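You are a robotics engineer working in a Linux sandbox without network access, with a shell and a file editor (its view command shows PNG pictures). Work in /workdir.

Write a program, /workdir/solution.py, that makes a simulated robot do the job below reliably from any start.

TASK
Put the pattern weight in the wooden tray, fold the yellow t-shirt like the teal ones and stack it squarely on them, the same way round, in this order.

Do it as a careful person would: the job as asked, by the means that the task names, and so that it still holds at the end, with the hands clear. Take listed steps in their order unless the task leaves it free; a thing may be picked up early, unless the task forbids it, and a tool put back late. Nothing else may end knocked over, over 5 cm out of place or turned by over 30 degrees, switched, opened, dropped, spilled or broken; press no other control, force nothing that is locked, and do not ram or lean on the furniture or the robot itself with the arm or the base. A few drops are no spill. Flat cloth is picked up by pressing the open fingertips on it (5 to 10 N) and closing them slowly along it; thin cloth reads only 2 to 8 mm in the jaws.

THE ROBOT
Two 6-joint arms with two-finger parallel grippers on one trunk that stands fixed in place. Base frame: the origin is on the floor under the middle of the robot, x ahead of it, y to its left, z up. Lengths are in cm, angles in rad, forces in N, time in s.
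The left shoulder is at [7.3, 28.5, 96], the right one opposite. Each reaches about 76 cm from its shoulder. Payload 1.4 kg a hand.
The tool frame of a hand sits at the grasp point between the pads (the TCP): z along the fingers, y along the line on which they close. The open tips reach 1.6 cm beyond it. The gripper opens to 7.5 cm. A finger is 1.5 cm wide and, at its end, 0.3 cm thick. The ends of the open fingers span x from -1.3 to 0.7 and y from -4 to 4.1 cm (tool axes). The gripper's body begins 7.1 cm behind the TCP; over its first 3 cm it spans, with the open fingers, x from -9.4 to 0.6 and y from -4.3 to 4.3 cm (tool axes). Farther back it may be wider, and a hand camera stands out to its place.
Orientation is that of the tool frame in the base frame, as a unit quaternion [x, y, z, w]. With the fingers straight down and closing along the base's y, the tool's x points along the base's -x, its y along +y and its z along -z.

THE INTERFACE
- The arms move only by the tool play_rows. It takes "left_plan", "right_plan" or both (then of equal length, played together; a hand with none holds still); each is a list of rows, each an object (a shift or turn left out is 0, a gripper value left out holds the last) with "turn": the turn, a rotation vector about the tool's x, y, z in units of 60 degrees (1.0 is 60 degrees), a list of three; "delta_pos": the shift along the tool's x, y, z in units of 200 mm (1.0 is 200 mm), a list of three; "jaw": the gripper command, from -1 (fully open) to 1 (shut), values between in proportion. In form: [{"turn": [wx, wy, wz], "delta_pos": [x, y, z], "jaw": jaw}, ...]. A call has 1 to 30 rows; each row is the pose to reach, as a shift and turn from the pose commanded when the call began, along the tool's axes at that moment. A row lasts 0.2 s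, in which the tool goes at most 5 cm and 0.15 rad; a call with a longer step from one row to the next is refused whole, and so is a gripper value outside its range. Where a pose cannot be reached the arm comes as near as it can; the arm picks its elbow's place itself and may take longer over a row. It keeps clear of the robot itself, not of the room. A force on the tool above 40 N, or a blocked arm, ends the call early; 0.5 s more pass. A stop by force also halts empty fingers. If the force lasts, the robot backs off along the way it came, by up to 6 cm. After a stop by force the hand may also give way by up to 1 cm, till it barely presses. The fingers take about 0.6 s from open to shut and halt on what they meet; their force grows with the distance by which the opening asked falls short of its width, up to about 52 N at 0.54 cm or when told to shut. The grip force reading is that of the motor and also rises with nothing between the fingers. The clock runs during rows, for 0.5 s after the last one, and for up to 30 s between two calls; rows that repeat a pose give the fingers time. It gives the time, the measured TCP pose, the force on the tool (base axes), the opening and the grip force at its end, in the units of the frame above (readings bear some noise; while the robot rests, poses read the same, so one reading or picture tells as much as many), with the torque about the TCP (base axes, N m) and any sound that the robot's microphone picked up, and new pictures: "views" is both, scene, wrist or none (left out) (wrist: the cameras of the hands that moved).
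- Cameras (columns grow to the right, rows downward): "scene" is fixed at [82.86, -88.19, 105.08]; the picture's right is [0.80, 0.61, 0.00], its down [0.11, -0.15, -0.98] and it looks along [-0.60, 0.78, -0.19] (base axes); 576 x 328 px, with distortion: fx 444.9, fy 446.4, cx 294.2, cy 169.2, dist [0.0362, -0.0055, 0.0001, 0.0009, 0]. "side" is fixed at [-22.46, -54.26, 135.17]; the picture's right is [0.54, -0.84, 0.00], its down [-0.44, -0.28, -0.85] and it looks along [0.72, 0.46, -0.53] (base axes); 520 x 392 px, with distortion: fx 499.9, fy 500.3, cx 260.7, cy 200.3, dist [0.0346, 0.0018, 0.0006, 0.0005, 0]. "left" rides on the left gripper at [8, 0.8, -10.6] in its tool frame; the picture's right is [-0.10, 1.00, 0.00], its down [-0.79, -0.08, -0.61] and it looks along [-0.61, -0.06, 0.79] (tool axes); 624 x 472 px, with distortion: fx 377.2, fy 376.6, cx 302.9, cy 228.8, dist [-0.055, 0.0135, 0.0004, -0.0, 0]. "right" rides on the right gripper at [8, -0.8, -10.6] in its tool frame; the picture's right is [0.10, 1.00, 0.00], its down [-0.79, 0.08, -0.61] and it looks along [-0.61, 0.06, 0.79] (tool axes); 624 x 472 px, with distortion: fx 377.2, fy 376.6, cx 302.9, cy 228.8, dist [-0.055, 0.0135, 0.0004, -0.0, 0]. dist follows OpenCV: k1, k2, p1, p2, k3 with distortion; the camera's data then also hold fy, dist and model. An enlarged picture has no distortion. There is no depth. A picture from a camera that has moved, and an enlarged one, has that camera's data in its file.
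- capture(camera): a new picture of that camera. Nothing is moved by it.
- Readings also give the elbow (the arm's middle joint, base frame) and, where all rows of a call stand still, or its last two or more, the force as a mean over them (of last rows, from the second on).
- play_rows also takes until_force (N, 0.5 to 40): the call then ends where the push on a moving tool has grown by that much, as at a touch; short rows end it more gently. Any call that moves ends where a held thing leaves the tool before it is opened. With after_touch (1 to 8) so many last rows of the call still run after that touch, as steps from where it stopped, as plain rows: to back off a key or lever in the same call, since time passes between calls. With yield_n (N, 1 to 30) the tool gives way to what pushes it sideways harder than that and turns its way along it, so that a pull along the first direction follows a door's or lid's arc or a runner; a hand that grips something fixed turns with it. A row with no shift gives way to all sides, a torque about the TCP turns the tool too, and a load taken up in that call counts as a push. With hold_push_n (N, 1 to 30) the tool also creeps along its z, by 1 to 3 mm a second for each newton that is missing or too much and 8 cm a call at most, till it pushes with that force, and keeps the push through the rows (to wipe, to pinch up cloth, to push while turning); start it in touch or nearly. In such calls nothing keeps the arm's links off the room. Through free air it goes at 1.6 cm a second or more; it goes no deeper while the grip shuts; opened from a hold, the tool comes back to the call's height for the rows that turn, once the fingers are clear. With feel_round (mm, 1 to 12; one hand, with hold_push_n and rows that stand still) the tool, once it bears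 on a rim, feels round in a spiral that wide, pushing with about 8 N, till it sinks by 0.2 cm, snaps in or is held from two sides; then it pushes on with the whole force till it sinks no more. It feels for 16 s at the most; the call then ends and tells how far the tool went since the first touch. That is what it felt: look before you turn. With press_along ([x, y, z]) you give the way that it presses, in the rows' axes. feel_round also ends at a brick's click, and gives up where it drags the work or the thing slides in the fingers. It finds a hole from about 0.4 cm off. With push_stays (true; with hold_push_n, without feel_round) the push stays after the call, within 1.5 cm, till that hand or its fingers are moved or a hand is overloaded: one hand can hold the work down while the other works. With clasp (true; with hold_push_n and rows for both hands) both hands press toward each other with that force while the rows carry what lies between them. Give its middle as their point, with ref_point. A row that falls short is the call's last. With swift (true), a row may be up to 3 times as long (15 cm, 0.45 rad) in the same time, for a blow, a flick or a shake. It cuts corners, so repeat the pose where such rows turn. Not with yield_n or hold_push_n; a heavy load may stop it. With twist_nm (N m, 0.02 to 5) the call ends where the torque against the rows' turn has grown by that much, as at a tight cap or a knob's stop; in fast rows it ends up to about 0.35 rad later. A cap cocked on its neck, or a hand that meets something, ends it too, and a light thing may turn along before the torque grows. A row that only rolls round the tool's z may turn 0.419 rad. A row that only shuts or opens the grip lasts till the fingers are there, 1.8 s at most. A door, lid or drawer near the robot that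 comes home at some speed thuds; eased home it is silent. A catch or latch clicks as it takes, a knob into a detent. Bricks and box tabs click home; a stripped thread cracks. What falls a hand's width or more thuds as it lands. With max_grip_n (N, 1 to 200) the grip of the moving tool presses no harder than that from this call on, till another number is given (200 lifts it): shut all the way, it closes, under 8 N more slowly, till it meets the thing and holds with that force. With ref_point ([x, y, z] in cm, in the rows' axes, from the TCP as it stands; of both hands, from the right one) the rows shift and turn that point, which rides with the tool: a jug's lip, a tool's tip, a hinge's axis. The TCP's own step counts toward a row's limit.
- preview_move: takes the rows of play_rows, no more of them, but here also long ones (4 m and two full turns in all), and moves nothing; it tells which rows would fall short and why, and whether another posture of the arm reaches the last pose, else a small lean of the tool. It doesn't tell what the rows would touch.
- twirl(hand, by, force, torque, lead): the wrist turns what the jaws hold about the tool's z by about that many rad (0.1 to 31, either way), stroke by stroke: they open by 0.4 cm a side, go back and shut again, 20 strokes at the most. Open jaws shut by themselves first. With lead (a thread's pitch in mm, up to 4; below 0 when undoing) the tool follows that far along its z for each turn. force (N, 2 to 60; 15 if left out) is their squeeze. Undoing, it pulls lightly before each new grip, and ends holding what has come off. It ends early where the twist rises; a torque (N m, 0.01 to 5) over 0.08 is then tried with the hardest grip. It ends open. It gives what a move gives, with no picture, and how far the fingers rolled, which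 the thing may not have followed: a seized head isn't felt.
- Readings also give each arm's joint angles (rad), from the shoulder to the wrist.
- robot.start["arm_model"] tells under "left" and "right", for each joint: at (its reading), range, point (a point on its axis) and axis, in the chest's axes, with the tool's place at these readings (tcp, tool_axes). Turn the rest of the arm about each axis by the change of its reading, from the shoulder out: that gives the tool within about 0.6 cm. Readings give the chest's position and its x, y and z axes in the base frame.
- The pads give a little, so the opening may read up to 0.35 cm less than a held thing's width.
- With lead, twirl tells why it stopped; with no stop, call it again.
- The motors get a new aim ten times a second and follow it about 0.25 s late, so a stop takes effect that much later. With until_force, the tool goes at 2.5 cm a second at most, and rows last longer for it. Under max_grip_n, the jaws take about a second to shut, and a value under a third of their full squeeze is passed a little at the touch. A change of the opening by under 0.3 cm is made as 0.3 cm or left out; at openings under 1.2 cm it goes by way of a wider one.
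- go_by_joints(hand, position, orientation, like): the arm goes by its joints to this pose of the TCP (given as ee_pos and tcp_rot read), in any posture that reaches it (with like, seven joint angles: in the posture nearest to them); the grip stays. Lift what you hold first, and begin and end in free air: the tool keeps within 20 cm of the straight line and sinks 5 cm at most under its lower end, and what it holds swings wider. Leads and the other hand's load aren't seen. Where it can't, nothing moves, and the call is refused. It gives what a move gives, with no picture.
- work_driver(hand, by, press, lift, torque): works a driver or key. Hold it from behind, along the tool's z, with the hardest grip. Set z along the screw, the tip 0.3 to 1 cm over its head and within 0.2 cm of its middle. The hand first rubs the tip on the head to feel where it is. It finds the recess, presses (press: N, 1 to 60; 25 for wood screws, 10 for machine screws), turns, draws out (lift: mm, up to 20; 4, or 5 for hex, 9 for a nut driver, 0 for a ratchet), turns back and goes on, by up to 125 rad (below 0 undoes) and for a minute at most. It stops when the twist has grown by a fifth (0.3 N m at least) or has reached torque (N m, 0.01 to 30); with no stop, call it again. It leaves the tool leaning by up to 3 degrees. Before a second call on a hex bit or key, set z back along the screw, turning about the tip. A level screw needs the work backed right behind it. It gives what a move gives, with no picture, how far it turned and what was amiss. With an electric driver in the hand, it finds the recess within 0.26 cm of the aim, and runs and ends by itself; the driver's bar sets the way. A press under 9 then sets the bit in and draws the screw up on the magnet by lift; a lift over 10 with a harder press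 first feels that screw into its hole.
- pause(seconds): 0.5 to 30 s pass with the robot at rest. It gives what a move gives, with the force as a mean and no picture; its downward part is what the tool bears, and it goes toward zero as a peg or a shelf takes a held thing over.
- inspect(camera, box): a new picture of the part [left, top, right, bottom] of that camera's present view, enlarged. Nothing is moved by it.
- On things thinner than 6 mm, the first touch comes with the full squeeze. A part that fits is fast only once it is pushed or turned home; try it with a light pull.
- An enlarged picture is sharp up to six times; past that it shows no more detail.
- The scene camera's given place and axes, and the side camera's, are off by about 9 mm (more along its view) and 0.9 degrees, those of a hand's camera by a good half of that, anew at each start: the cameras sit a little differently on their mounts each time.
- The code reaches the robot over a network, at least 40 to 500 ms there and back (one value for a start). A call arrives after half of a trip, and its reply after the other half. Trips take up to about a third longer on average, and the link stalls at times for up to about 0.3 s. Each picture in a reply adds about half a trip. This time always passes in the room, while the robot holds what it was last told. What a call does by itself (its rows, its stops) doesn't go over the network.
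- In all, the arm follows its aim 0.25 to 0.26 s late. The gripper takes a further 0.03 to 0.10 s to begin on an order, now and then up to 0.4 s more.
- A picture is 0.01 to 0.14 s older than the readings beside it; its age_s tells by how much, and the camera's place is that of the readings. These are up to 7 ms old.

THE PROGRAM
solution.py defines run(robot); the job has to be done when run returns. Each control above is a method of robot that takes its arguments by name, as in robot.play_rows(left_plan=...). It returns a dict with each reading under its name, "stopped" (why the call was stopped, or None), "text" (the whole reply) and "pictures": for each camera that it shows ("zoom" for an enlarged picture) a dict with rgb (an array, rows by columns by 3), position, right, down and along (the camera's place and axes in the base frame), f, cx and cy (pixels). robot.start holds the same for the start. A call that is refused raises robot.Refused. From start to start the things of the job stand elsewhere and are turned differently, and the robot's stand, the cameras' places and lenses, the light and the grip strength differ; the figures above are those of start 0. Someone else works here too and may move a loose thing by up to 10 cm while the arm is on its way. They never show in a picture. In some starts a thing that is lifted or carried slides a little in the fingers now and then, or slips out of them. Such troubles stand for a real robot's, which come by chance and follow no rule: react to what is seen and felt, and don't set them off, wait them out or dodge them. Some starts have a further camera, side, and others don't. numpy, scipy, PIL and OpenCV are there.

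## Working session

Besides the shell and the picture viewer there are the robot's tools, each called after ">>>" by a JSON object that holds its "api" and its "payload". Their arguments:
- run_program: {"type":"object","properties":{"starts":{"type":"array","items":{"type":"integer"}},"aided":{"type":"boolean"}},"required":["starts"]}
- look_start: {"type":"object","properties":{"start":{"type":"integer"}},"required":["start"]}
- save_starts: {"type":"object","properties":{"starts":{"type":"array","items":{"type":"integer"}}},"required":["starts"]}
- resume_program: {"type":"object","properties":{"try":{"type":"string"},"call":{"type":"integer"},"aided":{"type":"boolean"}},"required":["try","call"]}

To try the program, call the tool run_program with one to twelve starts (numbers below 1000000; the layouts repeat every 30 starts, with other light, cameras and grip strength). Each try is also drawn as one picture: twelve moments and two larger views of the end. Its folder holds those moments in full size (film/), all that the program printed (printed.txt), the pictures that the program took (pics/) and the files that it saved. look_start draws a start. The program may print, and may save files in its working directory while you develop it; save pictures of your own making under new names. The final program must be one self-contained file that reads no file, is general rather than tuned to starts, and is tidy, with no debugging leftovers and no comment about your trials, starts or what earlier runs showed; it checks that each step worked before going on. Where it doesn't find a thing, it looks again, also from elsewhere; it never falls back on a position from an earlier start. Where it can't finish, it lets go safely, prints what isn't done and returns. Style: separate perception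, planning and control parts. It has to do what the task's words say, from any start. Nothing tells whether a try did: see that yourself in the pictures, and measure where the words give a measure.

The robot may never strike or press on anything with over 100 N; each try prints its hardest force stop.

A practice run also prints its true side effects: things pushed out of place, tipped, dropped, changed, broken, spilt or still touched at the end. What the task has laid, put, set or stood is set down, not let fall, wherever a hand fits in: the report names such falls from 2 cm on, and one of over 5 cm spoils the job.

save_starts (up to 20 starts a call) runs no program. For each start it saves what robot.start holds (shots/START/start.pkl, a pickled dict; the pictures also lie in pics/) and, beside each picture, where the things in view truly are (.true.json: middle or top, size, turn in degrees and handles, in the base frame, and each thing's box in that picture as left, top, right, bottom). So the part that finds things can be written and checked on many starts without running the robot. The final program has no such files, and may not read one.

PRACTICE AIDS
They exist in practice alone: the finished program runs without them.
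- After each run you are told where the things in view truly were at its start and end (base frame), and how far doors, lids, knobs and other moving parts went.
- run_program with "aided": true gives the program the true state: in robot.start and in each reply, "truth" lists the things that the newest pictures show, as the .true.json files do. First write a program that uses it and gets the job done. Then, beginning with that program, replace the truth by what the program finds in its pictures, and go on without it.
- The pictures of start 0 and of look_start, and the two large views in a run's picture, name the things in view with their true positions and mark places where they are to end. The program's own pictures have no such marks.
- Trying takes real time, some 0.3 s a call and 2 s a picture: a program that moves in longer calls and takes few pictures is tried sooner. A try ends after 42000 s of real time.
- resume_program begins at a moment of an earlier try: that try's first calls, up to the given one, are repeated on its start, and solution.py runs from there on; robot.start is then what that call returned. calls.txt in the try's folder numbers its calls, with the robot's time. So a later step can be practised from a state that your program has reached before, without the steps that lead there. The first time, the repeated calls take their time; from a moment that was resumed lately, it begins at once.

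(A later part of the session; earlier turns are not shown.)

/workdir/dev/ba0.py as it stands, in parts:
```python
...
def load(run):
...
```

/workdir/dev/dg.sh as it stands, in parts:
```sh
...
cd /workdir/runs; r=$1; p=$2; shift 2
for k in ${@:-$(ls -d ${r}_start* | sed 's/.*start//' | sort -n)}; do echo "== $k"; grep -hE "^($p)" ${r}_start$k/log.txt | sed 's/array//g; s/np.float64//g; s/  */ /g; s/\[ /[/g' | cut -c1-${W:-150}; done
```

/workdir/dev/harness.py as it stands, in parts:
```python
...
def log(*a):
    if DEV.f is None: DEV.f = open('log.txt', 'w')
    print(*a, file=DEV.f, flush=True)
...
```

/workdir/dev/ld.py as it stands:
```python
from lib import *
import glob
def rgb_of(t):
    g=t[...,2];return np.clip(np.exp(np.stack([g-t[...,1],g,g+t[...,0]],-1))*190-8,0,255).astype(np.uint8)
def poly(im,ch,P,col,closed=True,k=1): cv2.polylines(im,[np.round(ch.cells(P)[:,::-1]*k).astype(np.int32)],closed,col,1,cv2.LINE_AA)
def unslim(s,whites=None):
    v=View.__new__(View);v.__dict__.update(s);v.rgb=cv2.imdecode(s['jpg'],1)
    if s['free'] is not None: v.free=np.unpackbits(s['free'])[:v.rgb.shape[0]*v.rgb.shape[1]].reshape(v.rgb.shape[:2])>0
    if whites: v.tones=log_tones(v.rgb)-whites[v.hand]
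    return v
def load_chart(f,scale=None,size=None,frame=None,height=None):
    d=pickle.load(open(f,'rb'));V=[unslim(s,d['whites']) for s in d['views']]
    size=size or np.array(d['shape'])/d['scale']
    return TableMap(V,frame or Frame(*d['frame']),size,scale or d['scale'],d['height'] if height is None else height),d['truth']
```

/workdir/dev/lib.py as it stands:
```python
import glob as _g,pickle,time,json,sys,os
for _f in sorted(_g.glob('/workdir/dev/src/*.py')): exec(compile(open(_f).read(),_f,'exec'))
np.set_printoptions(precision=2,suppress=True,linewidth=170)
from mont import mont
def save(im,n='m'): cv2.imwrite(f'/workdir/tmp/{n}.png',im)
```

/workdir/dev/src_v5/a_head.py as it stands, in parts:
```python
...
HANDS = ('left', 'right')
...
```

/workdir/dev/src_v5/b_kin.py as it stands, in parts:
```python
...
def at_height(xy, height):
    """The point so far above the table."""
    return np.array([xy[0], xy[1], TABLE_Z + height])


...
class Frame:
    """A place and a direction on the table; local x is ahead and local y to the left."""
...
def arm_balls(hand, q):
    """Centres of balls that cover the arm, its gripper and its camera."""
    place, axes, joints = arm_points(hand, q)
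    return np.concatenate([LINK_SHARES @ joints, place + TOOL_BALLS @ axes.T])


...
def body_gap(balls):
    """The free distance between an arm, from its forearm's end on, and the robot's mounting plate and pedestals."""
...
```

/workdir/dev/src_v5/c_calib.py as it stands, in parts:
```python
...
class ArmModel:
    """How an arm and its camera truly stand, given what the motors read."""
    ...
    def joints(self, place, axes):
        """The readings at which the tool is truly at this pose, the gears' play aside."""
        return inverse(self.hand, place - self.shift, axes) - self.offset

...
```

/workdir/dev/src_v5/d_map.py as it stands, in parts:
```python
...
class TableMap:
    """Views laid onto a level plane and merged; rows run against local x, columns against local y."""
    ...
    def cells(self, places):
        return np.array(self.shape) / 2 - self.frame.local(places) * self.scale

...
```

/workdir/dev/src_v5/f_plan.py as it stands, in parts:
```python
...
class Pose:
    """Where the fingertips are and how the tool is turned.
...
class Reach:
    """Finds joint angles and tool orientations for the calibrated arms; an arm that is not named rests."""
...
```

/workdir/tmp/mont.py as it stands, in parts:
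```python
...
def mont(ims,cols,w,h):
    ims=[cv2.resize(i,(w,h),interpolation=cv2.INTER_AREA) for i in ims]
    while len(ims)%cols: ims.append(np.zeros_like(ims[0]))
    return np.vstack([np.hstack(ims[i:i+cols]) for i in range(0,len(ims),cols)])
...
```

```bash
cd /workdir/dev; cat > mg.py <<'E'
# python3 mg.py RUN regex width cols [starts] : all charts whose name matches
from ld import *
import re
run,pat,w,cols=sys.argv[1],sys.argv[2],int(sys.argv[3]),int(sys.argv[4]);ks=sys.argv[5:];ims=[];lab=[]
for d in ([f'../runs/{run}_start{k}' for k in ks] or sorted(glob.glob(f'../runs/{run}_start*'),key=lambda s:int(s.split('start')[1]))):
    for f in sorted(glob.glob(d+'/ch*.pkl')):
        n=os.path.basename(f)[:-4]
        if not re.search(pat,n): continue
        D=pickle.load(open(f,'rb'));im=cv2.imread(f[:-4]+'.png');ch=TableMap.__new__(TableMap);ch.frame,ch.shape,ch.scale=Frame(*D['frame']),D['shape'],D['scale']
        k=w/(im.shape[0]-10*ch.scale);im=cv2.resize(im,None,fx=k,fy=k,interpolation=cv2.INTER_CUBIC if k>1 else cv2.INTER_AREA);t=D['truth'].get('yellow t-shirt',{});s=''
        if 'own_corners' in t:
            for p,c in zip(t['own_corners']+[t['neck']],((0,0,255),(255,0,0),(255,0,255),(255,255,0),(0,200,0))): cv2.circle(im,np.round(ch.cells(p[:2])[::-1]*k).astype(int).tolist(),3,c,1,cv2.LINE_AA)
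        for P in sum([json.load(open(g)) for g in glob.glob(d+'/mk'+n[2:4]+'_*')],[]): cv2.drawMarker(im,np.round(ch.cells(P)[::-1]*k).astype(int).tolist(),(0,0,0),cv2.MARKER_TILTED_CROSS,7,1)
        c=(im.shape[0]-w)//2;ims.append(im[c:c+w,c:c+w]);lab.append(d.split('start')[1]+' '+n[2:])
cv2.imwrite('/workdir/tmp/m.png',mont(ims,cols,w,w,lab));print(len(ims))
E
python3 mg.py 035 'flaw' 200 7
```

```text
13
```

View /workdir/tmp/m.png

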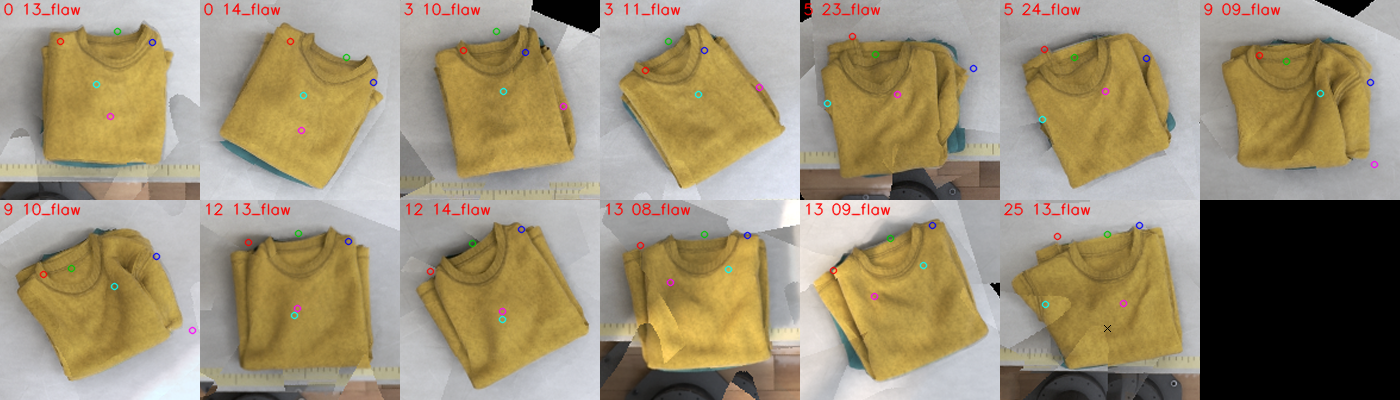

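```bash
cd /workdir/dev; python3 mg.py 035 'tuck' 200 8;
```

```text
42
```

View /workdir/tmp/m.png

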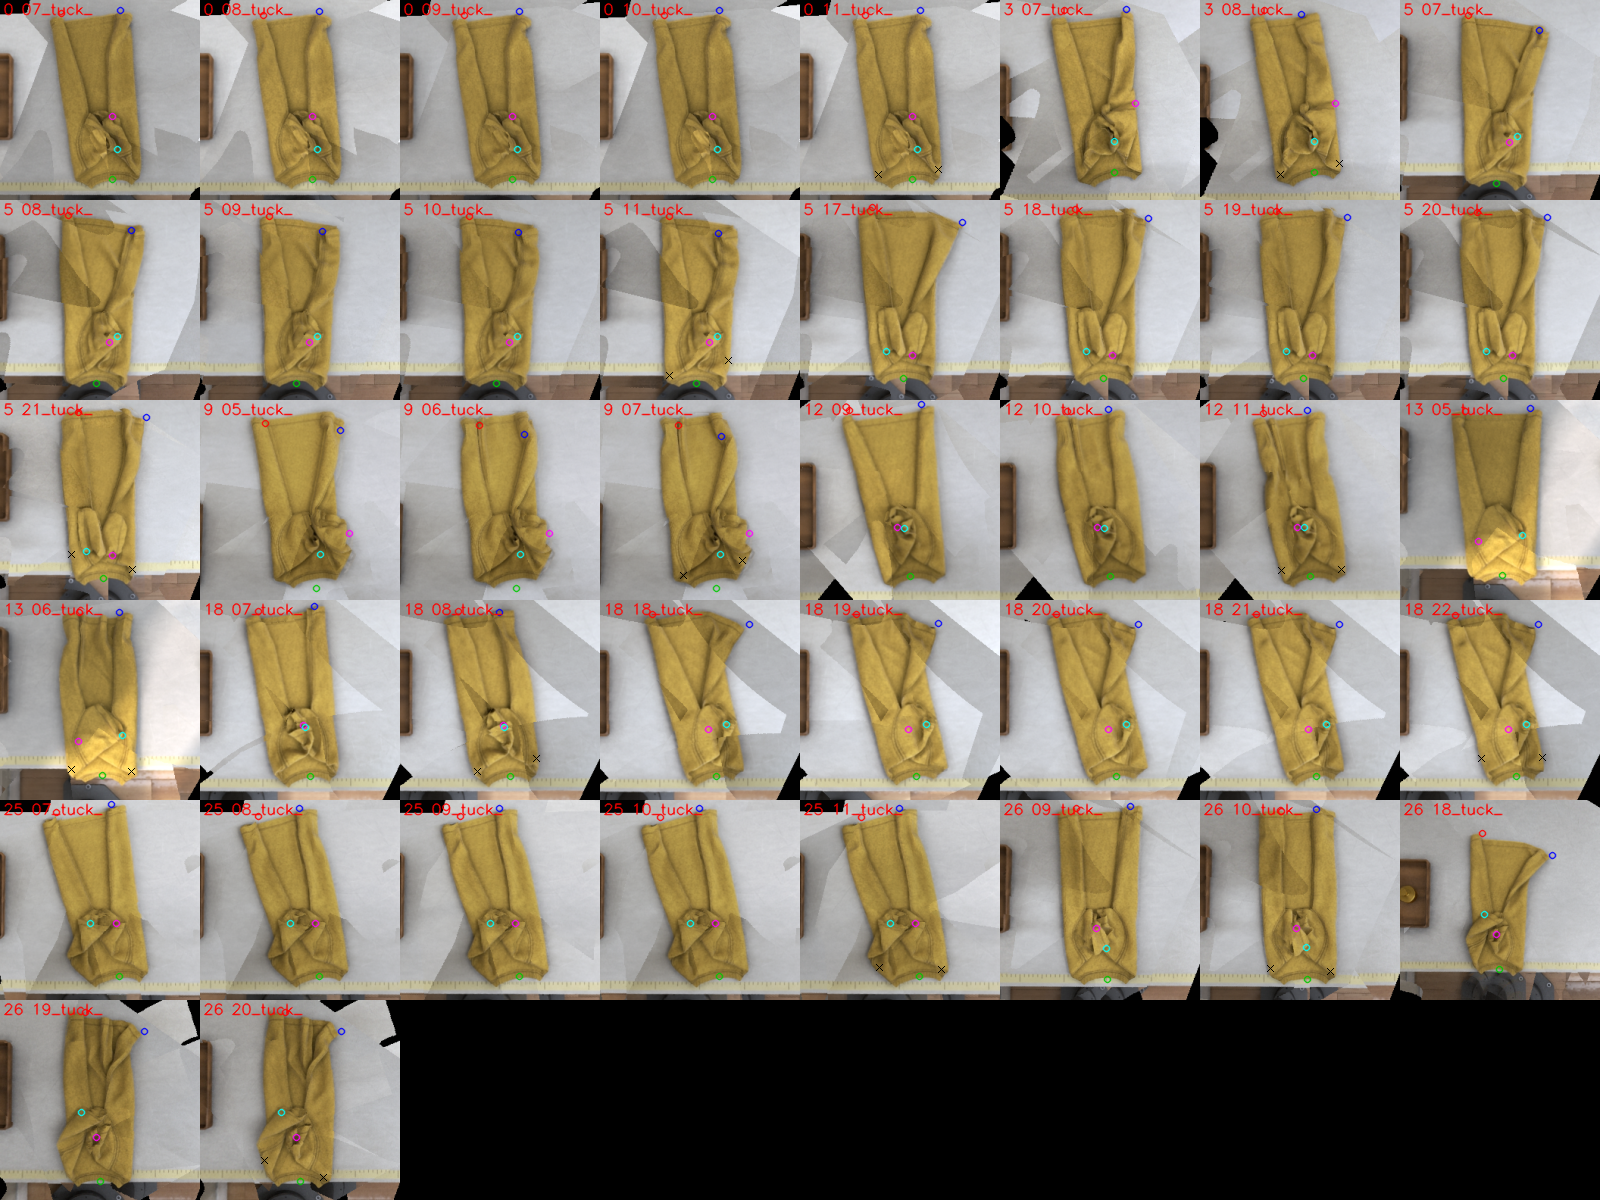

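```bash
cd /workdir/runs; c() { sed 's/array//g; s/np.float64//g; s/  */ /g; s/\[ /[/g; s/ R[0-9]* / /; s/ +[0-9.]* / /' | cut -c1-${1:-210}; }; echo == 1; grep -B7 -m1 BLOCKED 035_start1/log.txt | c; grep -A14 Traceback 035_start1/log.txt | grep "line" | awk '{print $NF}' | tr '\n' ' '; echo; echo == 8; grep -B3 -A22 -m1 BLOCKED 035_start8/log.txt | grep -v "travel" | c 130; grep "^weight" 035_start8/log.txt | c 80
```

```text
== 1
LOOK (0.83, 3.2) -704 area 956
LIE False [66.1 -5.9] 191 57 0.94 cr 0.107 nk 0.002 [([23.3, 16.3]), ([28.9, 20.5])]
PINCH {'l': (([31.5, -2.1]), ([14, 15, 0])), 'r': (([34.2, -21.7]), ([8, 34, 0]))}
102 t271 pinch/go/travel |l [31.3 -1.9 10. ] e[-0.2 0.2 0. ] F[0 0 2] w3.98 |r [33.6 -22. 9.4] e[-0.6 -0.3 -0.6] F[2 -1 2] w4.00 g6 
103 t273 pinch/pinch/follow |l [31.4 -2. -0. ] e[-0.1 0.1 1. ] F[-1 3 8] w3.96 |r [35.5 -21.4 -0.2] e[1.3 0.3 0.8] F[-2 0 10] w4.00 g6 
104 t275 pinch/pinch/follow |l [31.9 -3.1 0. ] e[0.3 -1. 1. ] F[-1 1 4] w0.42 |r [35.6 -21.3 -0.1] e[1.4 0.4 0.9] F[2 1 0] w0.34 g5 
105 t276 carry/glide/follow |l [31.2 -2.2 0.3] e[-0.3 -0.1 -4.7] F[0 -1 -2] w0.42 |r [34.7 -21.6 0.2] e[0.5 0.1 -4.8] F[2 2 0] w0.34 g6 right hand out of reach, approached as far as the arm can: row 1 (row 1: t
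BLOCKED a pose is out of reach glide/follow/binit
run lay_again take carry glide follow fold_and_stack run put_down clear shift devrun body fold_and_stack put_down clear 
== 8
96 t258 carry/glide/follow |r [58.6 -31.6 1.5] e[-0.6 0. -0.9] F[-5 0 -3] w4.46 
97 t260 move_on/carry/follow |r [59.1 -24.4 1.4] e[-0.9 -0.4 -0.9] F[-8 -1 -2] w4.46 
98 t263 move_on/carry/follow |r [55.6 -12.4 1.8] e[-0.4 -0.4 -0.5] F[0 0 0] w0.00 stopped in row 6 (right hand): the held thing le
BLOCKED stopped in row 6 (right hand): the held thing left the tool; the commanded pose is now the measured one carry/follow/binit
99 t264 body/let_go/jaws |r [55.6 -12.4 1.8] e[0. -0.1 0.2] F[-2 0 0] w7.48 
100 t266 shift/glide/follow |r [56.1 -12.2 13.2] e[0.5 0. -0.4] F[-1 0 -2] w7.48 
102 t269 let_go/rest/anchor |r [23. -38.8 24.7] e[0.1 0.2 0. ] F[2 0 2] w7.48 
112 t301 pick_up/glide/follow |r [58.7 -16.5 8. ] e[-0.3 0.1 -0. ] F[1 -1 2] w7.48 
113 t303 pick_up/glide/follow |r [58.6 -16.6 4.1] e[-0.4 0.1 -0.4] F[1 1 1] w7.48 
114 t305 pick_up/glide/follow |r [58.1 -16.7 0.1] e[-0.5 0.1 -0.1] F[0 0 2] w7.48 
115 t306 move_on/pick_up/jaws |r [58.1 -16.8 -0.2] e[-0.5 -0. -0.5] F[-4 -1 1] w0.00 
116 t308 pick_up/let_go/jaws |r [58.1 -16.8 -0.2] e[-0.5 0. -0.5] F[-3 0 1] w7.48 
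117 t310 shift/glide/follow |r [59.1 -16.6 12.6] e[0.5 0.3 0.3] F[-3 -1 -2] w7.48 
weight [52.3 -31.3] [53.2, -32.5, 75.8] tray Box(frame=Frame(origin=([43.8, 13. 
```

```bash
cd /workdir/dev; sed -n '/^class Reach/,/^def joint_path/p' src/f_plan.py; sed -n '/^def find_weight/,/^PILE_SIZE/p' src/d_map.py
```

```text
class Reach:
    """Finds joint angles and tool orientations for the calibrated arms; an arm that is not named rests."""
    JOINT_MARGIN, BODY_GAP, ARM_GAP, RESTING_GAP, TABLE_GAP = 0.07, 0.5, 3.0, 5.5, 0.3
    TOLERANCE = 0.03
    LOOSE, LEVEL, FIRM = np.array([1.0, 1.0, 1.5]), np.array([1.0, 1.0, 5.0]), np.array([6.0, 1.0, 5.0])

    def __init__(self, models):
        self.models = models
        self.resting = {hand: arm_balls(hand, REST[hand]) for hand in HANDS}

    def joints(self, hand, pose):
        axes = pose.axes()
        return self.models[hand].joints(pose.tip - TIP_Z * axes[:, 2], axes)

    def pose(self, hand, q):
        place, axes = self.models[hand].tool(q, 0)
        yaw, tilt, lean = Rotation.from_matrix(axes @ TOOL_DOWN).as_euler('ZYX')
        return Pose(place + TIP_Z * axes[:, 2], outward(hand, place) + wrap(yaw - outward(hand, place)), -tilt, -lean)

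    def strains(self, poses):
        """By how much these poses overstep each limit, in rad or what is like it; 0 where they don't."""
        balls, found = dict(self.resting), []
        for hand, pose in poses.items():
            q = self.joints(hand, pose)
            balls[hand] = arm_balls(hand, q + self.models[hand].offset)
            found += [self.JOINT_MARGIN - joint_margins(q), [(self.BODY_GAP - body_gap(balls[hand])) / 15,
                                                             (self.TABLE_GAP - lowest_point(balls[hand], 13)) / 15]]
        least = self.ARM_GAP if len(poses) == 2 else self.RESTING_GAP
        found.append((least - ball_gaps(balls['left'], balls['right']).min(1)) / 15)
        return np.maximum(np.concatenate(found), 0)

    def gap(self, poses):
        return arm_gap({**REST, **{hand: self.joints(hand, pose) for hand, pose in poses.items()}})

    def reaches(self, poses):
        return self.strains(poses).max() < self.TOLERANCE

    def settle(self, wanted, stiffness=LOOSE, start=None):
        """Poses at the wanted places, turned as little from the wanted orientations as the arms need, or None."""
        if not self.strains(wanted).any():
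            return wanted
        aim, weights = np.concatenate([pose.angles() for pose in wanted.values()]), np.tile(stiffness, len(wanted))

        def poses_at(angles):
            return {hand: Pose(wanted[hand].tip, *own) for hand, own in zip(wanted, angles.reshape(-1, 3))}

        def misfits(angles):
            return np.concatenate([weights * (angles - aim), 25 * self.strains(poses_at(angles))])

        easy = {hand: Pose(pose.tip, outward(hand, pose.tip), 0.6) for hand, pose in wanted.items()}
        for first in (start or wanted, easy):
            angles = np.concatenate([first[hand].angles() for hand in wanted])
            poses = poses_at(optimize.least_squares(misfits, angles, xtol=2e-3, ftol=2e-3, max_nfev=25).x)
            if self.reaches(poses):
                return poses
        return None

    def track(self, rows, stiffness, start):
        """Settled poses for a list of wanted ones, each sought from the one before."""
        track = [start]
        for wanted in rows:
            poses = self.settle(wanted, stiffness, track[-1])
            if poses is None:
                raise Blocked(f'{[np.round(pose.tip).tolist() for pose in wanted.values()]} is out of reach')
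            track.append(poses)
        return track[1:]


def rows_through(stations, speed):
    """Evenly paced poses per hand, one for each row, along stations of which the first is the present one."""
    keys = np.array([[[*station[hand].tip, *station[hand].angles()] for hand in stations[0]] for station in stations])
    legs = np.linalg.norm(np.diff(keys, axis=0) * (1, 1, 1, 15, 10, 10), axis=2).max(1)
    run = np.concatenate([[0], np.cumsum(legs + 1e-6)])
    steps = math.ceil(run[-1] / speed / 0.2) + 1
    pace = np.cumsum(np.minimum(np.minimum(np.arange(steps), np.arange(steps)[::-1]) + 0.7, 2.0))
    values = interpolate.interp1d(run / run[-1], keys, axis=0)(pace / pace[-1])
    return [{hand: Pose(own[:3], *own[3:]) for hand, own in zip(stations[0], row)} for row in values]


def joint_path(starts, goals, clearance):
def find_weight(chart):
    """The middle of the round brass thing of the weight's size, or None."""
    red, yellow = chart.tones[..., 0], chart.tones[..., 1]
    brass = closed(is_yellow(chart.tones), 0.4 * chart.scale).astype(np.float32)
    reach = int(4 * chart.scale)
    radius = np.linalg.norm(np.indices((2 * reach + 1,) * 2) - reach, axis=0) / chart.scale

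    def ring(image, inner, outer):
        band = ((radius >= inner) & (radius < outer)).astype(np.float32)
        return cv2.filter2D(image, -1, band / band.sum())

    rim = ring(brass, WEIGHT_RADIUS - 0.6, WEIGHT_RADIUS)
    score = rim + 0.5 * ring(brass, 0, WEIGHT_RADIUS - 0.6) - ring(brass, WEIGHT_RADIUS + 0.1, WEIGHT_RADIUS + 0.9)
    score[(ring(red + 0.5 * yellow, 0, 2.0) < 0.4) | (rim < 0.6)] = 0
    while score.max() > 0.95:
        place = chart.world(np.array(np.unravel_index(score.argmax(), score.shape)))
        if gloss(chart.views, place) > 0.29:
            return place
        score[np.linalg.norm(chart.places - place, axis=-1) < 2 * WEIGHT_RADIUS] = 0
    return None


def gloss(views, place):
    """How steeply the brightness changes around this place: much on turned brass, little on matt things."""
    chart = TableMap(views, Frame(place, 0.0), (5, 5), 8, 1.0)
    inner = np.linalg.norm(chart.places - place, axis=-1) < 1.7
    slopes = [chart.scale * np.hypot(*np.gradient(layer[..., 2]))[inner].mean()
              for layer, weight in zip(chart.layers, chart.weights) if weight[inner].min() > 0]
    return np.median(slopes) if slopes else 0.0


PILE_SIZE, PILE_HEIGHT = np.array([19.2, 17.3]), 4.0
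```

```bash
cd /workdir/runs; cat > /workdir/dev/c.sh <<'E'
#!/bin/bash
sed 's/array//g; s/np.float64//g; s/  */ /g; s/\[ /[/g; s/ R[0-9]* / /; s/ +[0-9.]* / /; s/\. / /g; s/\.\]/]/g; s/ \]/]/g' | cut -c1-${1:-210}
E
chmod +x ../dev/c.sh; grep -E "^(105|106|107|108) " 035_start1/log.txt | sed 's/.* g[0-9]* //' | cut -c1-420; echo; grep -E "pick_up/jaws|carry/glide|let_go/jaws" 035_start8/log.txt | ../dev/c.sh 100 | head -24
```

```text
 right hand out of reach, approached as far as the arm can: row 1 (row 1: the arm would meet the robot's body; short by 1.7 cm and 0.087 rad)


 right hand out of reach, approached as far as the arm can: row 1 (row 1: the arm would meet the robot's body; short by 2.4 cm and 0.122 rad)

20 t57 move_on/pick_up/jaws |r [51.7 -31.4 -0.1] e[-0.8 0.3 -0.4] F[0 0 1] w0.00 
21 t59 pick_up/let_go/jaws |r [51.8 -31.4 -0.1] e[-0.6 0.3 -0.4] F[0 0 2] w7.45 
35 t97 move_on/pick_up/jaws |r [54.1 -31.5 0.7] e[-0.3 -0.2 0.4] F[0 0 4] w0.00 
36 t98 pick_up/let_go/jaws |r [53.8 -31.5 0] e[-0.5 -0.2 -0.2] F[-1 0 2] w7.51 
50 t137 move_on/pick_up/jaws |r [55.3 -31.5 0.5] e[-0.2 0.2 0.2] F[-2 -1 4] w0.00 
51 t138 pick_up/let_go/jaws |r [55.2 -31.5 0.2] e[-0.3 0.2 -0.1] F[0 0 1] w7.51 
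65 t176 move_on/pick_up/jaws |r [55.8 -31.6 -0.3] e[-1.1 0.1 -0.5] F[-2 1 2] w0.00 
66 t178 pick_up/let_go/jaws |r [55.9 -31.6 -0.4] e[-1 0.1 -0.6] F[-3 0 1] w7.51 
80 t217 move_on/pick_up/jaws |r [57.9 -31.7 0.7] e[-0.2 -0 0.5] F[-2 0 7] w1.86 
81 t219 pick_up/let_go/jaws |r [57.6 -31.7 -0.1] e[-0.5 -0 -0.3] F[-3 1 1] w7.51 
95 t257 move_on/pick_up/jaws |r [58.1 -31.6 -0.1] e[-0.5 0.1 -0.4] F[-3 1 0] w4.46 
96 t258 carry/glide/follow |r [58.6 -31.6 1.5] e[-0.6 0 -0.9] F[-5 0 -3] w4.46 
99 t264 body/let_go/jaws |r [55.6 -12.4 1.8] e[0 -0.1 0.2] F[-2 0 0] w7.48 
115 t306 move_on/pick_up/jaws |r [58.1 -16.8 -0.2] e[-0.5 -0 -0.5] F[-4 -1 1] w0.00 
116 t308 pick_up/let_go/jaws |r [58.1 -16.8 -0.2] e[-0.5 0 -0.5] F[-3 0 1] w7.48 
130 t347 move_on/pick_up/jaws |r [61.9 -15.9 -0.1] e[-0.4 0.3 -0.3] F[-7 -1 2] w4.56 
131 t349 carry/glide/follow |r [61.3 -15.8 0.3] e[-0.8 -0 -2.1] F[4 1 -4] w4.56 
136 t358 carry/glide/follow |r [42.7 12.2 0.7] e[-0.9 -0.7 0.5] F[-4 -4 6] w4.56 
137 t360 carry/let_go/jaws |r [42.7 12.2 0.8] e[-0.8 -0.7 0.6] F[0 1 0] w7.45 
```

View /workdir/runs/035_start8/film.png

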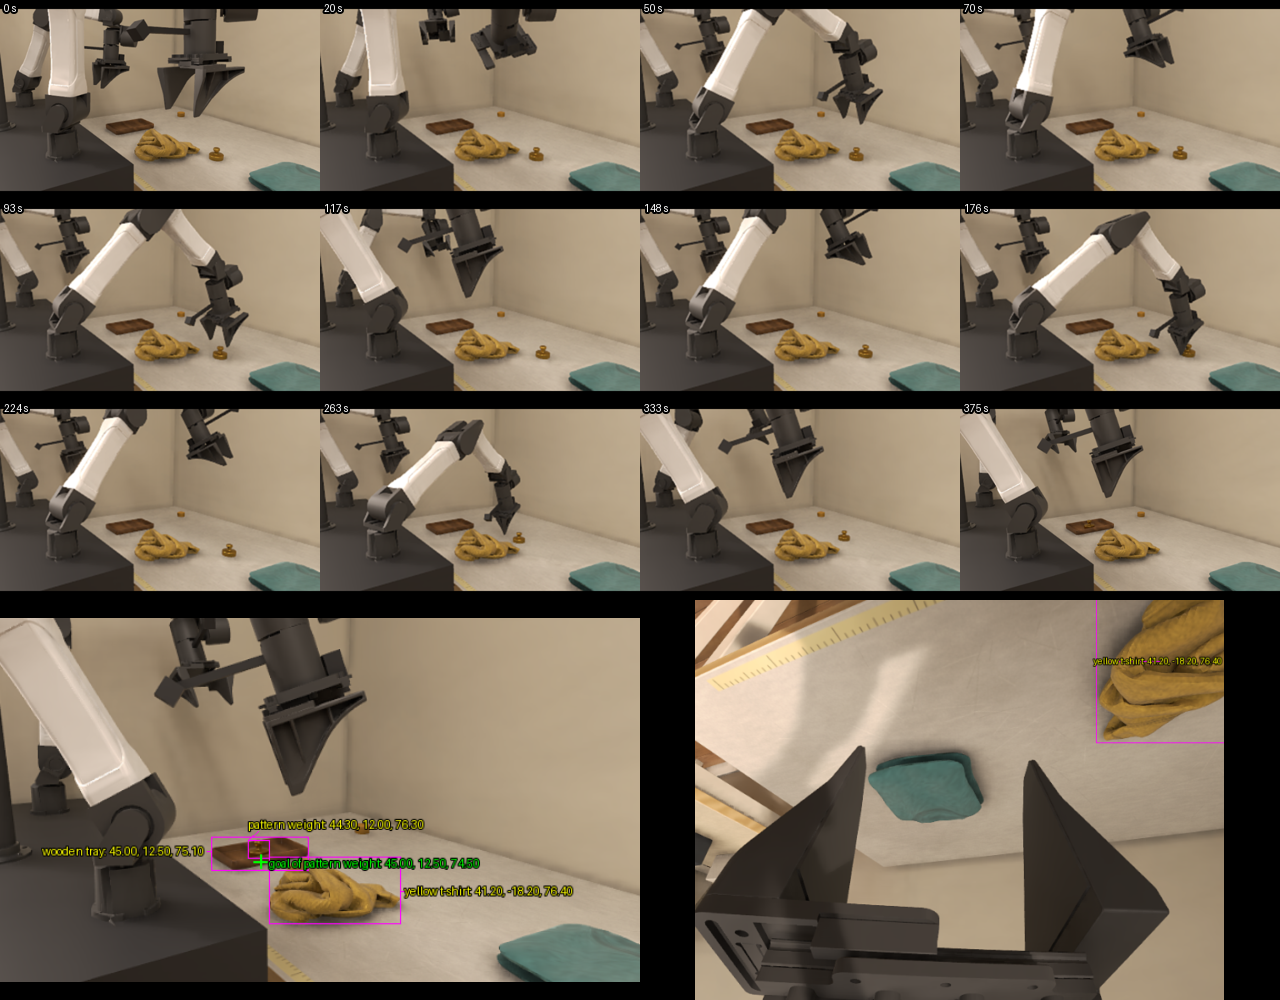

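```bash
cd /workdir/runs; for d in 02[0-9]_* 035_*; do [ -f $d/log.txt ] && grep -q "pick_up/jaws" $d/log.txt && echo "$d $(grep "pick_up/jaws" $d/log.txt | sed -E 's/.*\|([lr]) \[ *([-0-9.]+) +([-0-9.]+).*e\[ *([-0-9.]+) +([-0-9.]+) +([-0-9.]+).* w([0-9.]+).*/\1\2(\4,\6)\7/' | tr '\n' ' ')"; done | sed 's/_start/:/' | cut -c1-120 | paste - - | column -t -s$'\t' | tail -22; sed -n '/^def body_gap/,/^def lowest/p' ../dev/src/b_kin.py; grep -n "^BODY\|^TRUNK\|^BALLS\|^HAND_BALLS" -A3 ../dev/src/b_kin.py
```

```text
def body_gap(balls):
    """The free distance between an arm, from its forearm's end on, and the robot's mounting plate and pedestals."""
    centres, radii = balls[9:], BALL_RADII[9:]
    plate = np.maximum(centres[:, 0] - PLATE_FRONT, centres[:, 2] - PLATE_TOP) - radii
    plate[-1] = max(plate[-1], min(centres[-1, 2] - 88.5, centres[-1, 0] - 15.0))
    beside = np.hypot(centres[:, 0] - SHOULDER['left'][0], np.abs(centres[:, 1]) - SHOULDER['left'][1])
    pedestals = np.maximum(beside - 6.5, centres[:, 2] - 103.0) - radii
    return float(min(plate.min(), pedestals.min()))


def lowest_point(balls, first=0):bash: column: command not found
```

```bash
cd /workdir/runs; for d in 02[0-9]_* 035_*; do [ -f $d/log.txt ] && grep -q "pick_up/jaws" $d/log.txt && echo "$d $(grep "pick_up/jaws" $d/log.txt | sed -E 's/.*\|([lr]) \[ *([-0-9.]+) +([-0-9.]+).*e\[ *([-0-9.]+) +([-0-9.]+) +([-0-9.]+).* w([0-9.]+).*/\1\2(\4)\7/' | tr '\n' ' ')"; done | sed 's/_start/:/' | cut -c1-120 > /tmp/w.txt; wc -l < /tmp/w.txt; grep -E "\)[0-3]\." /tmp/w.txt; sed -n '/^def arm_balls/,/^def ball_gaps/p' ../dev/src/b_kin.py; grep -E -A2 "^(PLATE_|BALL_RADII|HAND_)" ../dev/src/b_kin.py; grep -h "would meet" 0[23]*/log.txt | sed 's/(row.*short/short/' | ../dev/c.sh 230 | head
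```

```text
36
035:8 r51.7(-0.8)0.00 r54.1(-0.3)0.00 r55.3(-0.2)0.00 r55.8(-1.1)0.00 r57.9(-0.2)1.86 r58.1(-0.5)4.46 r58.1(-0.5)0.00 r6
def arm_balls(hand, q):
    """Centres of balls that cover the arm, its gripper and its camera."""
    place, axes, joints = arm_points(hand, q)
    return np.concatenate([LINK_SHARES @ joints, place + TOOL_BALLS @ axes.T])


def ball_gaps(left, right):
PLATE_FRONT, PLATE_TOP = 17.0, 90.0
TIP_Z = 1.6
JAW_OPEN = 7.5
--
BALL_RADII = np.array([5.0] * 10 + [4.5] + [1.8, 3.5, 5.0, 3.5, 3.5, 2.5, 3.0])
KEPT_FREE = np.concatenate([[7.0] * 9, [8.3, 7.4], BALL_RADII[11:]])

22 t56 move_on/carry/follow |l [21.8 -17.5 0.7] e[1.8 -7.5 -1.1] F[2 -5 -2] w4.60 left hand out of reach, approached as far as the arm can: row 5 short by 1.6 cm and 0.052 rad)
105 t276 carry/glide/follow |l [31.2 -2.2 0.3] e[-0.3 -0.1 -4.7] F[0 -1 -2] w0.42 |r [34.7 -21.6 0.2] e[0.5 0.1 -4.8] F[2 2 0] w0.34 g6 right hand out of reach, approached as far as the arm can: row 1 short by 1.7 cm and 0.087 rad
108 t280 shift/glide/follow |l [29.4 0.1 1.9] e[-1.8 2.1 -10.3] F[0 -1 -2] w7.49 |r [34.7 -22 0.2] e[0.1 -0.4 -11.9] F[1 -1 2] w7.49 g7 right hand out of reach, approached as far as the arm can: row 1 short by 2.4 cm and 0.122 rad
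110 t282 shift/glide/follow |l [29.6 0.8 4.6] e[0.3 0.7 -9.4] F[0 0 -1] w7.49 |r [34.7 -22 0.2] e[0.1 0 -11.9] F[0 -1 2] w7.49 g8 right hand out of reach, approached as far as the arm can: row 1 short by 2.5 cm and 0.122 rad)
359 t884 shift/glide/follow |l [32.1 6.2 2.2] e[-1.3 0.6 -3.8] F[0 0 -1] w3.01 left hand out of reach, approached as far as the arm can: row 2 short by 2.6 cm and 0.052 rad)
```

```bash
cd /workdir/dev; grep -A3 "^TOOL_BALLS" src/b_kin.py; cat > t24.py <<'E'
from ld import *
import re
R=Reach({h:ArmModel(h) for h in HANDS});out=[]
for d in glob.glob('../runs/0[23]*_start*'):
    if not os.path.exists(d+'/log.txt'): continue
    L=open(d+'/log.txt').read().split('\n')
    for i,l in enumerate(L):
        if l.startswith('PINCH'):
            try: P=eval(l[6:].replace('array','np.array'))
            except: continue
            j=next((k for k in range(i+1,len(L)) if L[k].startswith(('PINCH','CHART'))),len(L))
            bad=any('would meet' in x for x in L[i:j])
            for h,(p,a) in P.items():
                h={'l':'left','r':'right'}[h];q=R.joints(h,Pose(at_height(p,0),*np.radians(a)));B=arm_balls(h,q)
                out.append((round(B[-1][0],1),round(body_gap(B),1),d[8:],h[0],p,a,B[-1],bad))
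out.sort(key=lambda o:o[0])
for o in out[:14]+[o for o in out if o[-1]]: print(*o)
E
python3 t24.py; grep -B12 "^359 " ../runs/035_start26/log.txt | ./c.sh 130
```

```text
TOOL_BALLS = np.array([[0, 0, -0.5], [-1.5, 0, -4], [-4.4, 0, -9], [-4.4, 2, -8], [-4.4, -2, -8], [2, 0, -12], [8, 0, -11]])
BALL_RADII = np.array([5.0] * 10 + [4.5] + [1.8, 3.5, 5.0, 3.5, 3.5, 2.5, 3.0])
KEPT_FREE = np.concatenate([[7.0] * 9, [8.3, 7.4], BALL_RADII[11:]])

20.1 0.1 028_start6 l [30.7  9.8] [ 5 13  0] [20.11  8.87 84.48] False
20.3 0.3 028_start25 r [ 30.9 -18.1] [ 2 13  0] [ 20.28 -18.47  84.48] False
20.3 0.3 028_start21 l [28.3 10.5] [1 0 0] [20.3  10.36 86.6 ] False
20.3 0.3 026_start11 r [ 31.3 -13.1] [-1 15  0] [ 20.31 -12.91  84.1 ] False
20.4 0.4 035_start12 r [ 33.3 -20.7] [ 8 28  0] [ 20.45 -22.51  81.37] False
20.4 0.4 026_start6 l [31.7  9.8] [-3 17  0] [20.38 10.39 83.71] False
20.4 0.4 028_start21 l [29.   8.6] [1 3 0] [20.35  8.45 86.16] False
20.4 0.4 028_start21 l [28. 10.] [ 0 -2  0] [20.44 10.   86.87] False
20.4 0.4 026_start11 r [ 31.2 -13.8] [-2 14  0] [ 20.4  -13.42  84.29] False
20.5 0.5 035_start12 l [31.5 -3.7] [17 18  0] [20.5  -7.06 83.51] False
20.5 0.5 035_start12 l [31.1 -1.2] [11 14  0] [20.49 -3.26 84.29] False
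20.5 0.5 026_start10 l [28.5  9.8] [-2  0  0] [20.5  10.08 86.6 ] False
20.5 0.5 026_start10 r [ 27.8 -10.9] [-2 -3  0] [ 20.47 -10.64  87.  ] False
20.5 0.5 028_start11 l [31.3  3.7] [ 3 14  0] [20.5   3.13 84.29] False
20.7 0.7 035_start1 r [ 34.2 -21.7] [ 8 34  0] [ 20.65 -23.6   79.97] True
20.8 0.8 035_start1 l [31.5 -2.1] [14 15  0] [20.84 -4.76 84.1 ] True
29.4 7.3 035_start26 r [29.7 -7.5] [88  6  0] [ 29.38 -16.77  85.69] True
34.1 9.7 035_start26 l [33.4  5.6] [-93  37   0] [34.13 19.55 79.25] True
351 t864 photograph/rest/travel |l [25 30.1 24.9] e[0.1 -0.1 0.3] F[1 0 1] w7.49 
352 t867 chart/photograph/travel |r [46 -7.4 25.1] e[0.1 0.4 -0.4] F[6 1 1] w7.51 
353 t870 chart/photograph/travel |r [36.3 -0.5 30.3] e[0 -0.1 -0.1] F[4 2 2] w7.51 
354 t874 chart/photograph/travel |r [51.7 -5.3 29.7] e[0 -0.5 -0.3] F[-6 -5 -4] w7.51 
CHART ch20_tuck_ call 354
LOOK (0.48, 3.9) -204 area 549
PROFILE -1.0 37.2 2:7.0/7.7 6:7.5/6.3 12:7.6/7.4 18:7.2/8.2 22:6.7/8.2 26:7.6/8.4 30:7.8/8.2 33:6.7/8.2 35:5.9/8.1
PINCH {'l': (([33.4, 5.6]), ([-93, 37, 0])), 'r': (([29.7, -7.5]), ([88, 6, 0]))}
355 t877 pinch/go/travel |l [33 6.1 6.5] e[-0.5 0.5 -0.5] F[0 0 2] w3.01 |r [29.7 -8 6.7] e[-0 -0.5 -0.3] F[4 2 -1] w3.04 g3 
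356 t880 pinch/pinch/follow |l [33 5.9 -0.2] e[-0.4 0.4 0.8] F[-3 6 15] w3.02 |r [29.7 -7.9 -0.1] e[0 -0.4 0.9] F[0 -2 11] w3.04 g
357 t881 pinch/pinch/follow |l [32.9 5.8 -0.1] e[-0.5 0.3 0.9] F[1 3 7] w0.00 |r [30.6 -7.8 -0.1] e[0.9 -0.3 0.9] F[-1 -1 10] w0.2
358 t883 pinch/release/jaws |l [33 5.9 -0.1] e[-0.5 0.3 0.9] F[0 1 0] w3.01 
359 t884 shift/glide/follow |l [32.1 6.2 2.2] e[-1.3 0.6 -3.8] F[0 0 -1] w3.01 left hand out of reach, approached as far as the ar
```

```bash
cd /workdir/dev; grep -hoE "row [0-9]+: [^;]*;" ../runs/0*/log.txt | sed 's/row [0-9]*: //' | sort | uniq -c; grep -hE "^(359|36[0-4]) " ../runs/035_start26/log.txt | grep -oE "\(row.*"; python3 mg.py 035 'ch0[3-9]' 200 7 2 26 | tail -1;
```

```text
      1 joint 4 at its end (1 is at the shoulder);
     21 the arm can't take that pose from this posture;
     48 the arm would meet the other arm;
     11 the arm would meet the robot's body;
(row 2: the arm would meet the other arm; short by 2.6 cm and 0.052 rad)
14
```

View /workdir/tmp/m.png

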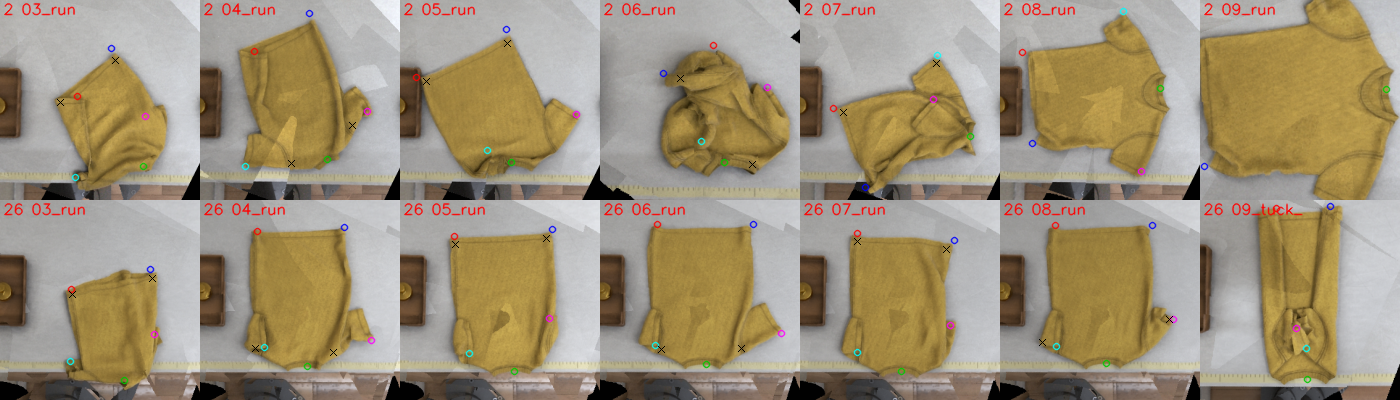

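```bash
cd /workdir/dev; cat > mh.py <<'E'
# python3 mh.py RUN width cols start:chart,chart ...
from ld import *
run,w,cols=sys.argv[1],int(sys.argv[2]),int(sys.argv[3]);ims=[];lab=[]
for a in sys.argv[4:]:
    k0,cs=a.split(':');d=f'../runs/{run}_start{k0}'
    for c in cs.split(','):
        f=glob.glob(d+'/ch%02d*.pkl'%int(c))[0];n=os.path.basename(f)[:-4]
        D=pickle.load(open(f,'rb'));im=cv2.imread(f[:-4]+'.png');ch=TableMap.__new__(TableMap);ch.frame,ch.shape,ch.scale=Frame(*D['frame']),D['shape'],D['scale']
        k=w/(im.shape[0]-10*ch.scale);im=cv2.resize(im,None,fx=k,fy=k,interpolation=cv2.INTER_CUBIC if k>1 else cv2.INTER_AREA);t=D['truth'].get('yellow t-shirt',{})
        if 'own_corners' in t:
            for p,c in zip(t['own_corners']+[t['neck']],((0,0,255),(255,0,0),(255,0,255),(255,255,0),(0,200,0))): cv2.circle(im,np.round(ch.cells(p[:2])[::-1]*k).astype(int).tolist(),3,c,1,cv2.LINE_AA)
        for P in sum([json.load(open(g)) for g in glob.glob(d+'/mk'+n[2:4]+'_*')],[]): cv2.drawMarker(im,np.round(ch.cells(P)[::-1]*k).astype(int).tolist(),(0,0,0),cv2.MARKER_TILTED_CROSS,7,1)
        c=(im.shape[0]-w)//2;ims.append(im[c:c+w,c:c+w]);lab.append(k0+' '+n[2:])
cv2.imwrite('/workdir/tmp/m.png',mont(ims,cols,w,w,lab))
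E
python3 mh.py 035 250 6 9:4,5,8 3:6,7,9 5:16,17,22 25:6,7,12 18:6,7,9 18:17,18 26:17; for k in 9 3 5 25 18; do echo $k $(grep -E "fold_sleeve|MARK" -B2 ../runs/035_start$k/log.txt | grep "carry/glide" | grep -oE "\|[lr]|w[0-9.]+ " | tr -d '\n'); done; grep -h "sweep/glide" ../runs/035_start5/log.txt | tail -4 | ./c.sh 170
```

```text
9 |rw0.32 |lw0.24
3 |rw0.31 |lw0.27
5 |rw0.26 |lw0.16 |rw0.54 |lw0.42
25 |rw0.22 |lw0.18
18 |rw0.32 |lw0.22 |rw0.25 |lw0.47
296 t777 sweep/glide/follow |l [65.6 6.5 1.5] e[0.3 -0 1.1] F[2 -1 2] w0.00 |r [65.2 -15.6 0.4] e[-0.5 0.2 0] F[-3 0 2] w0.00 g16 
297 t780 sweep/glide/follow |l [65.5 1.3 1.4] e[0.1 -0.3 1] F[-5 3 1] w0.00 |r [65.6 -9.8 0.7] e[-0 -0.4 0.3] F[-5 -2 1] w0.00 g5 
305 t801 sweep/glide/follow |l [65.7 6.4 1.7] e[0.4 0.2 1.3] F[-2 1 2] w0.00 |r [65.2 -15.4 0.3] e[-0.5 0.2 -0.1] F[-4 0 2] w0.00 g15 
306 t804 sweep/glide/follow |l [65.4 1.5 0.8] e[-0 -0.1 0.4] F[-5 3 0] w0.00 |r [65.9 -9.6 0.7] e[0.4 -0.2 0.3] F[-6 -2 1] w0.00 g5 
```

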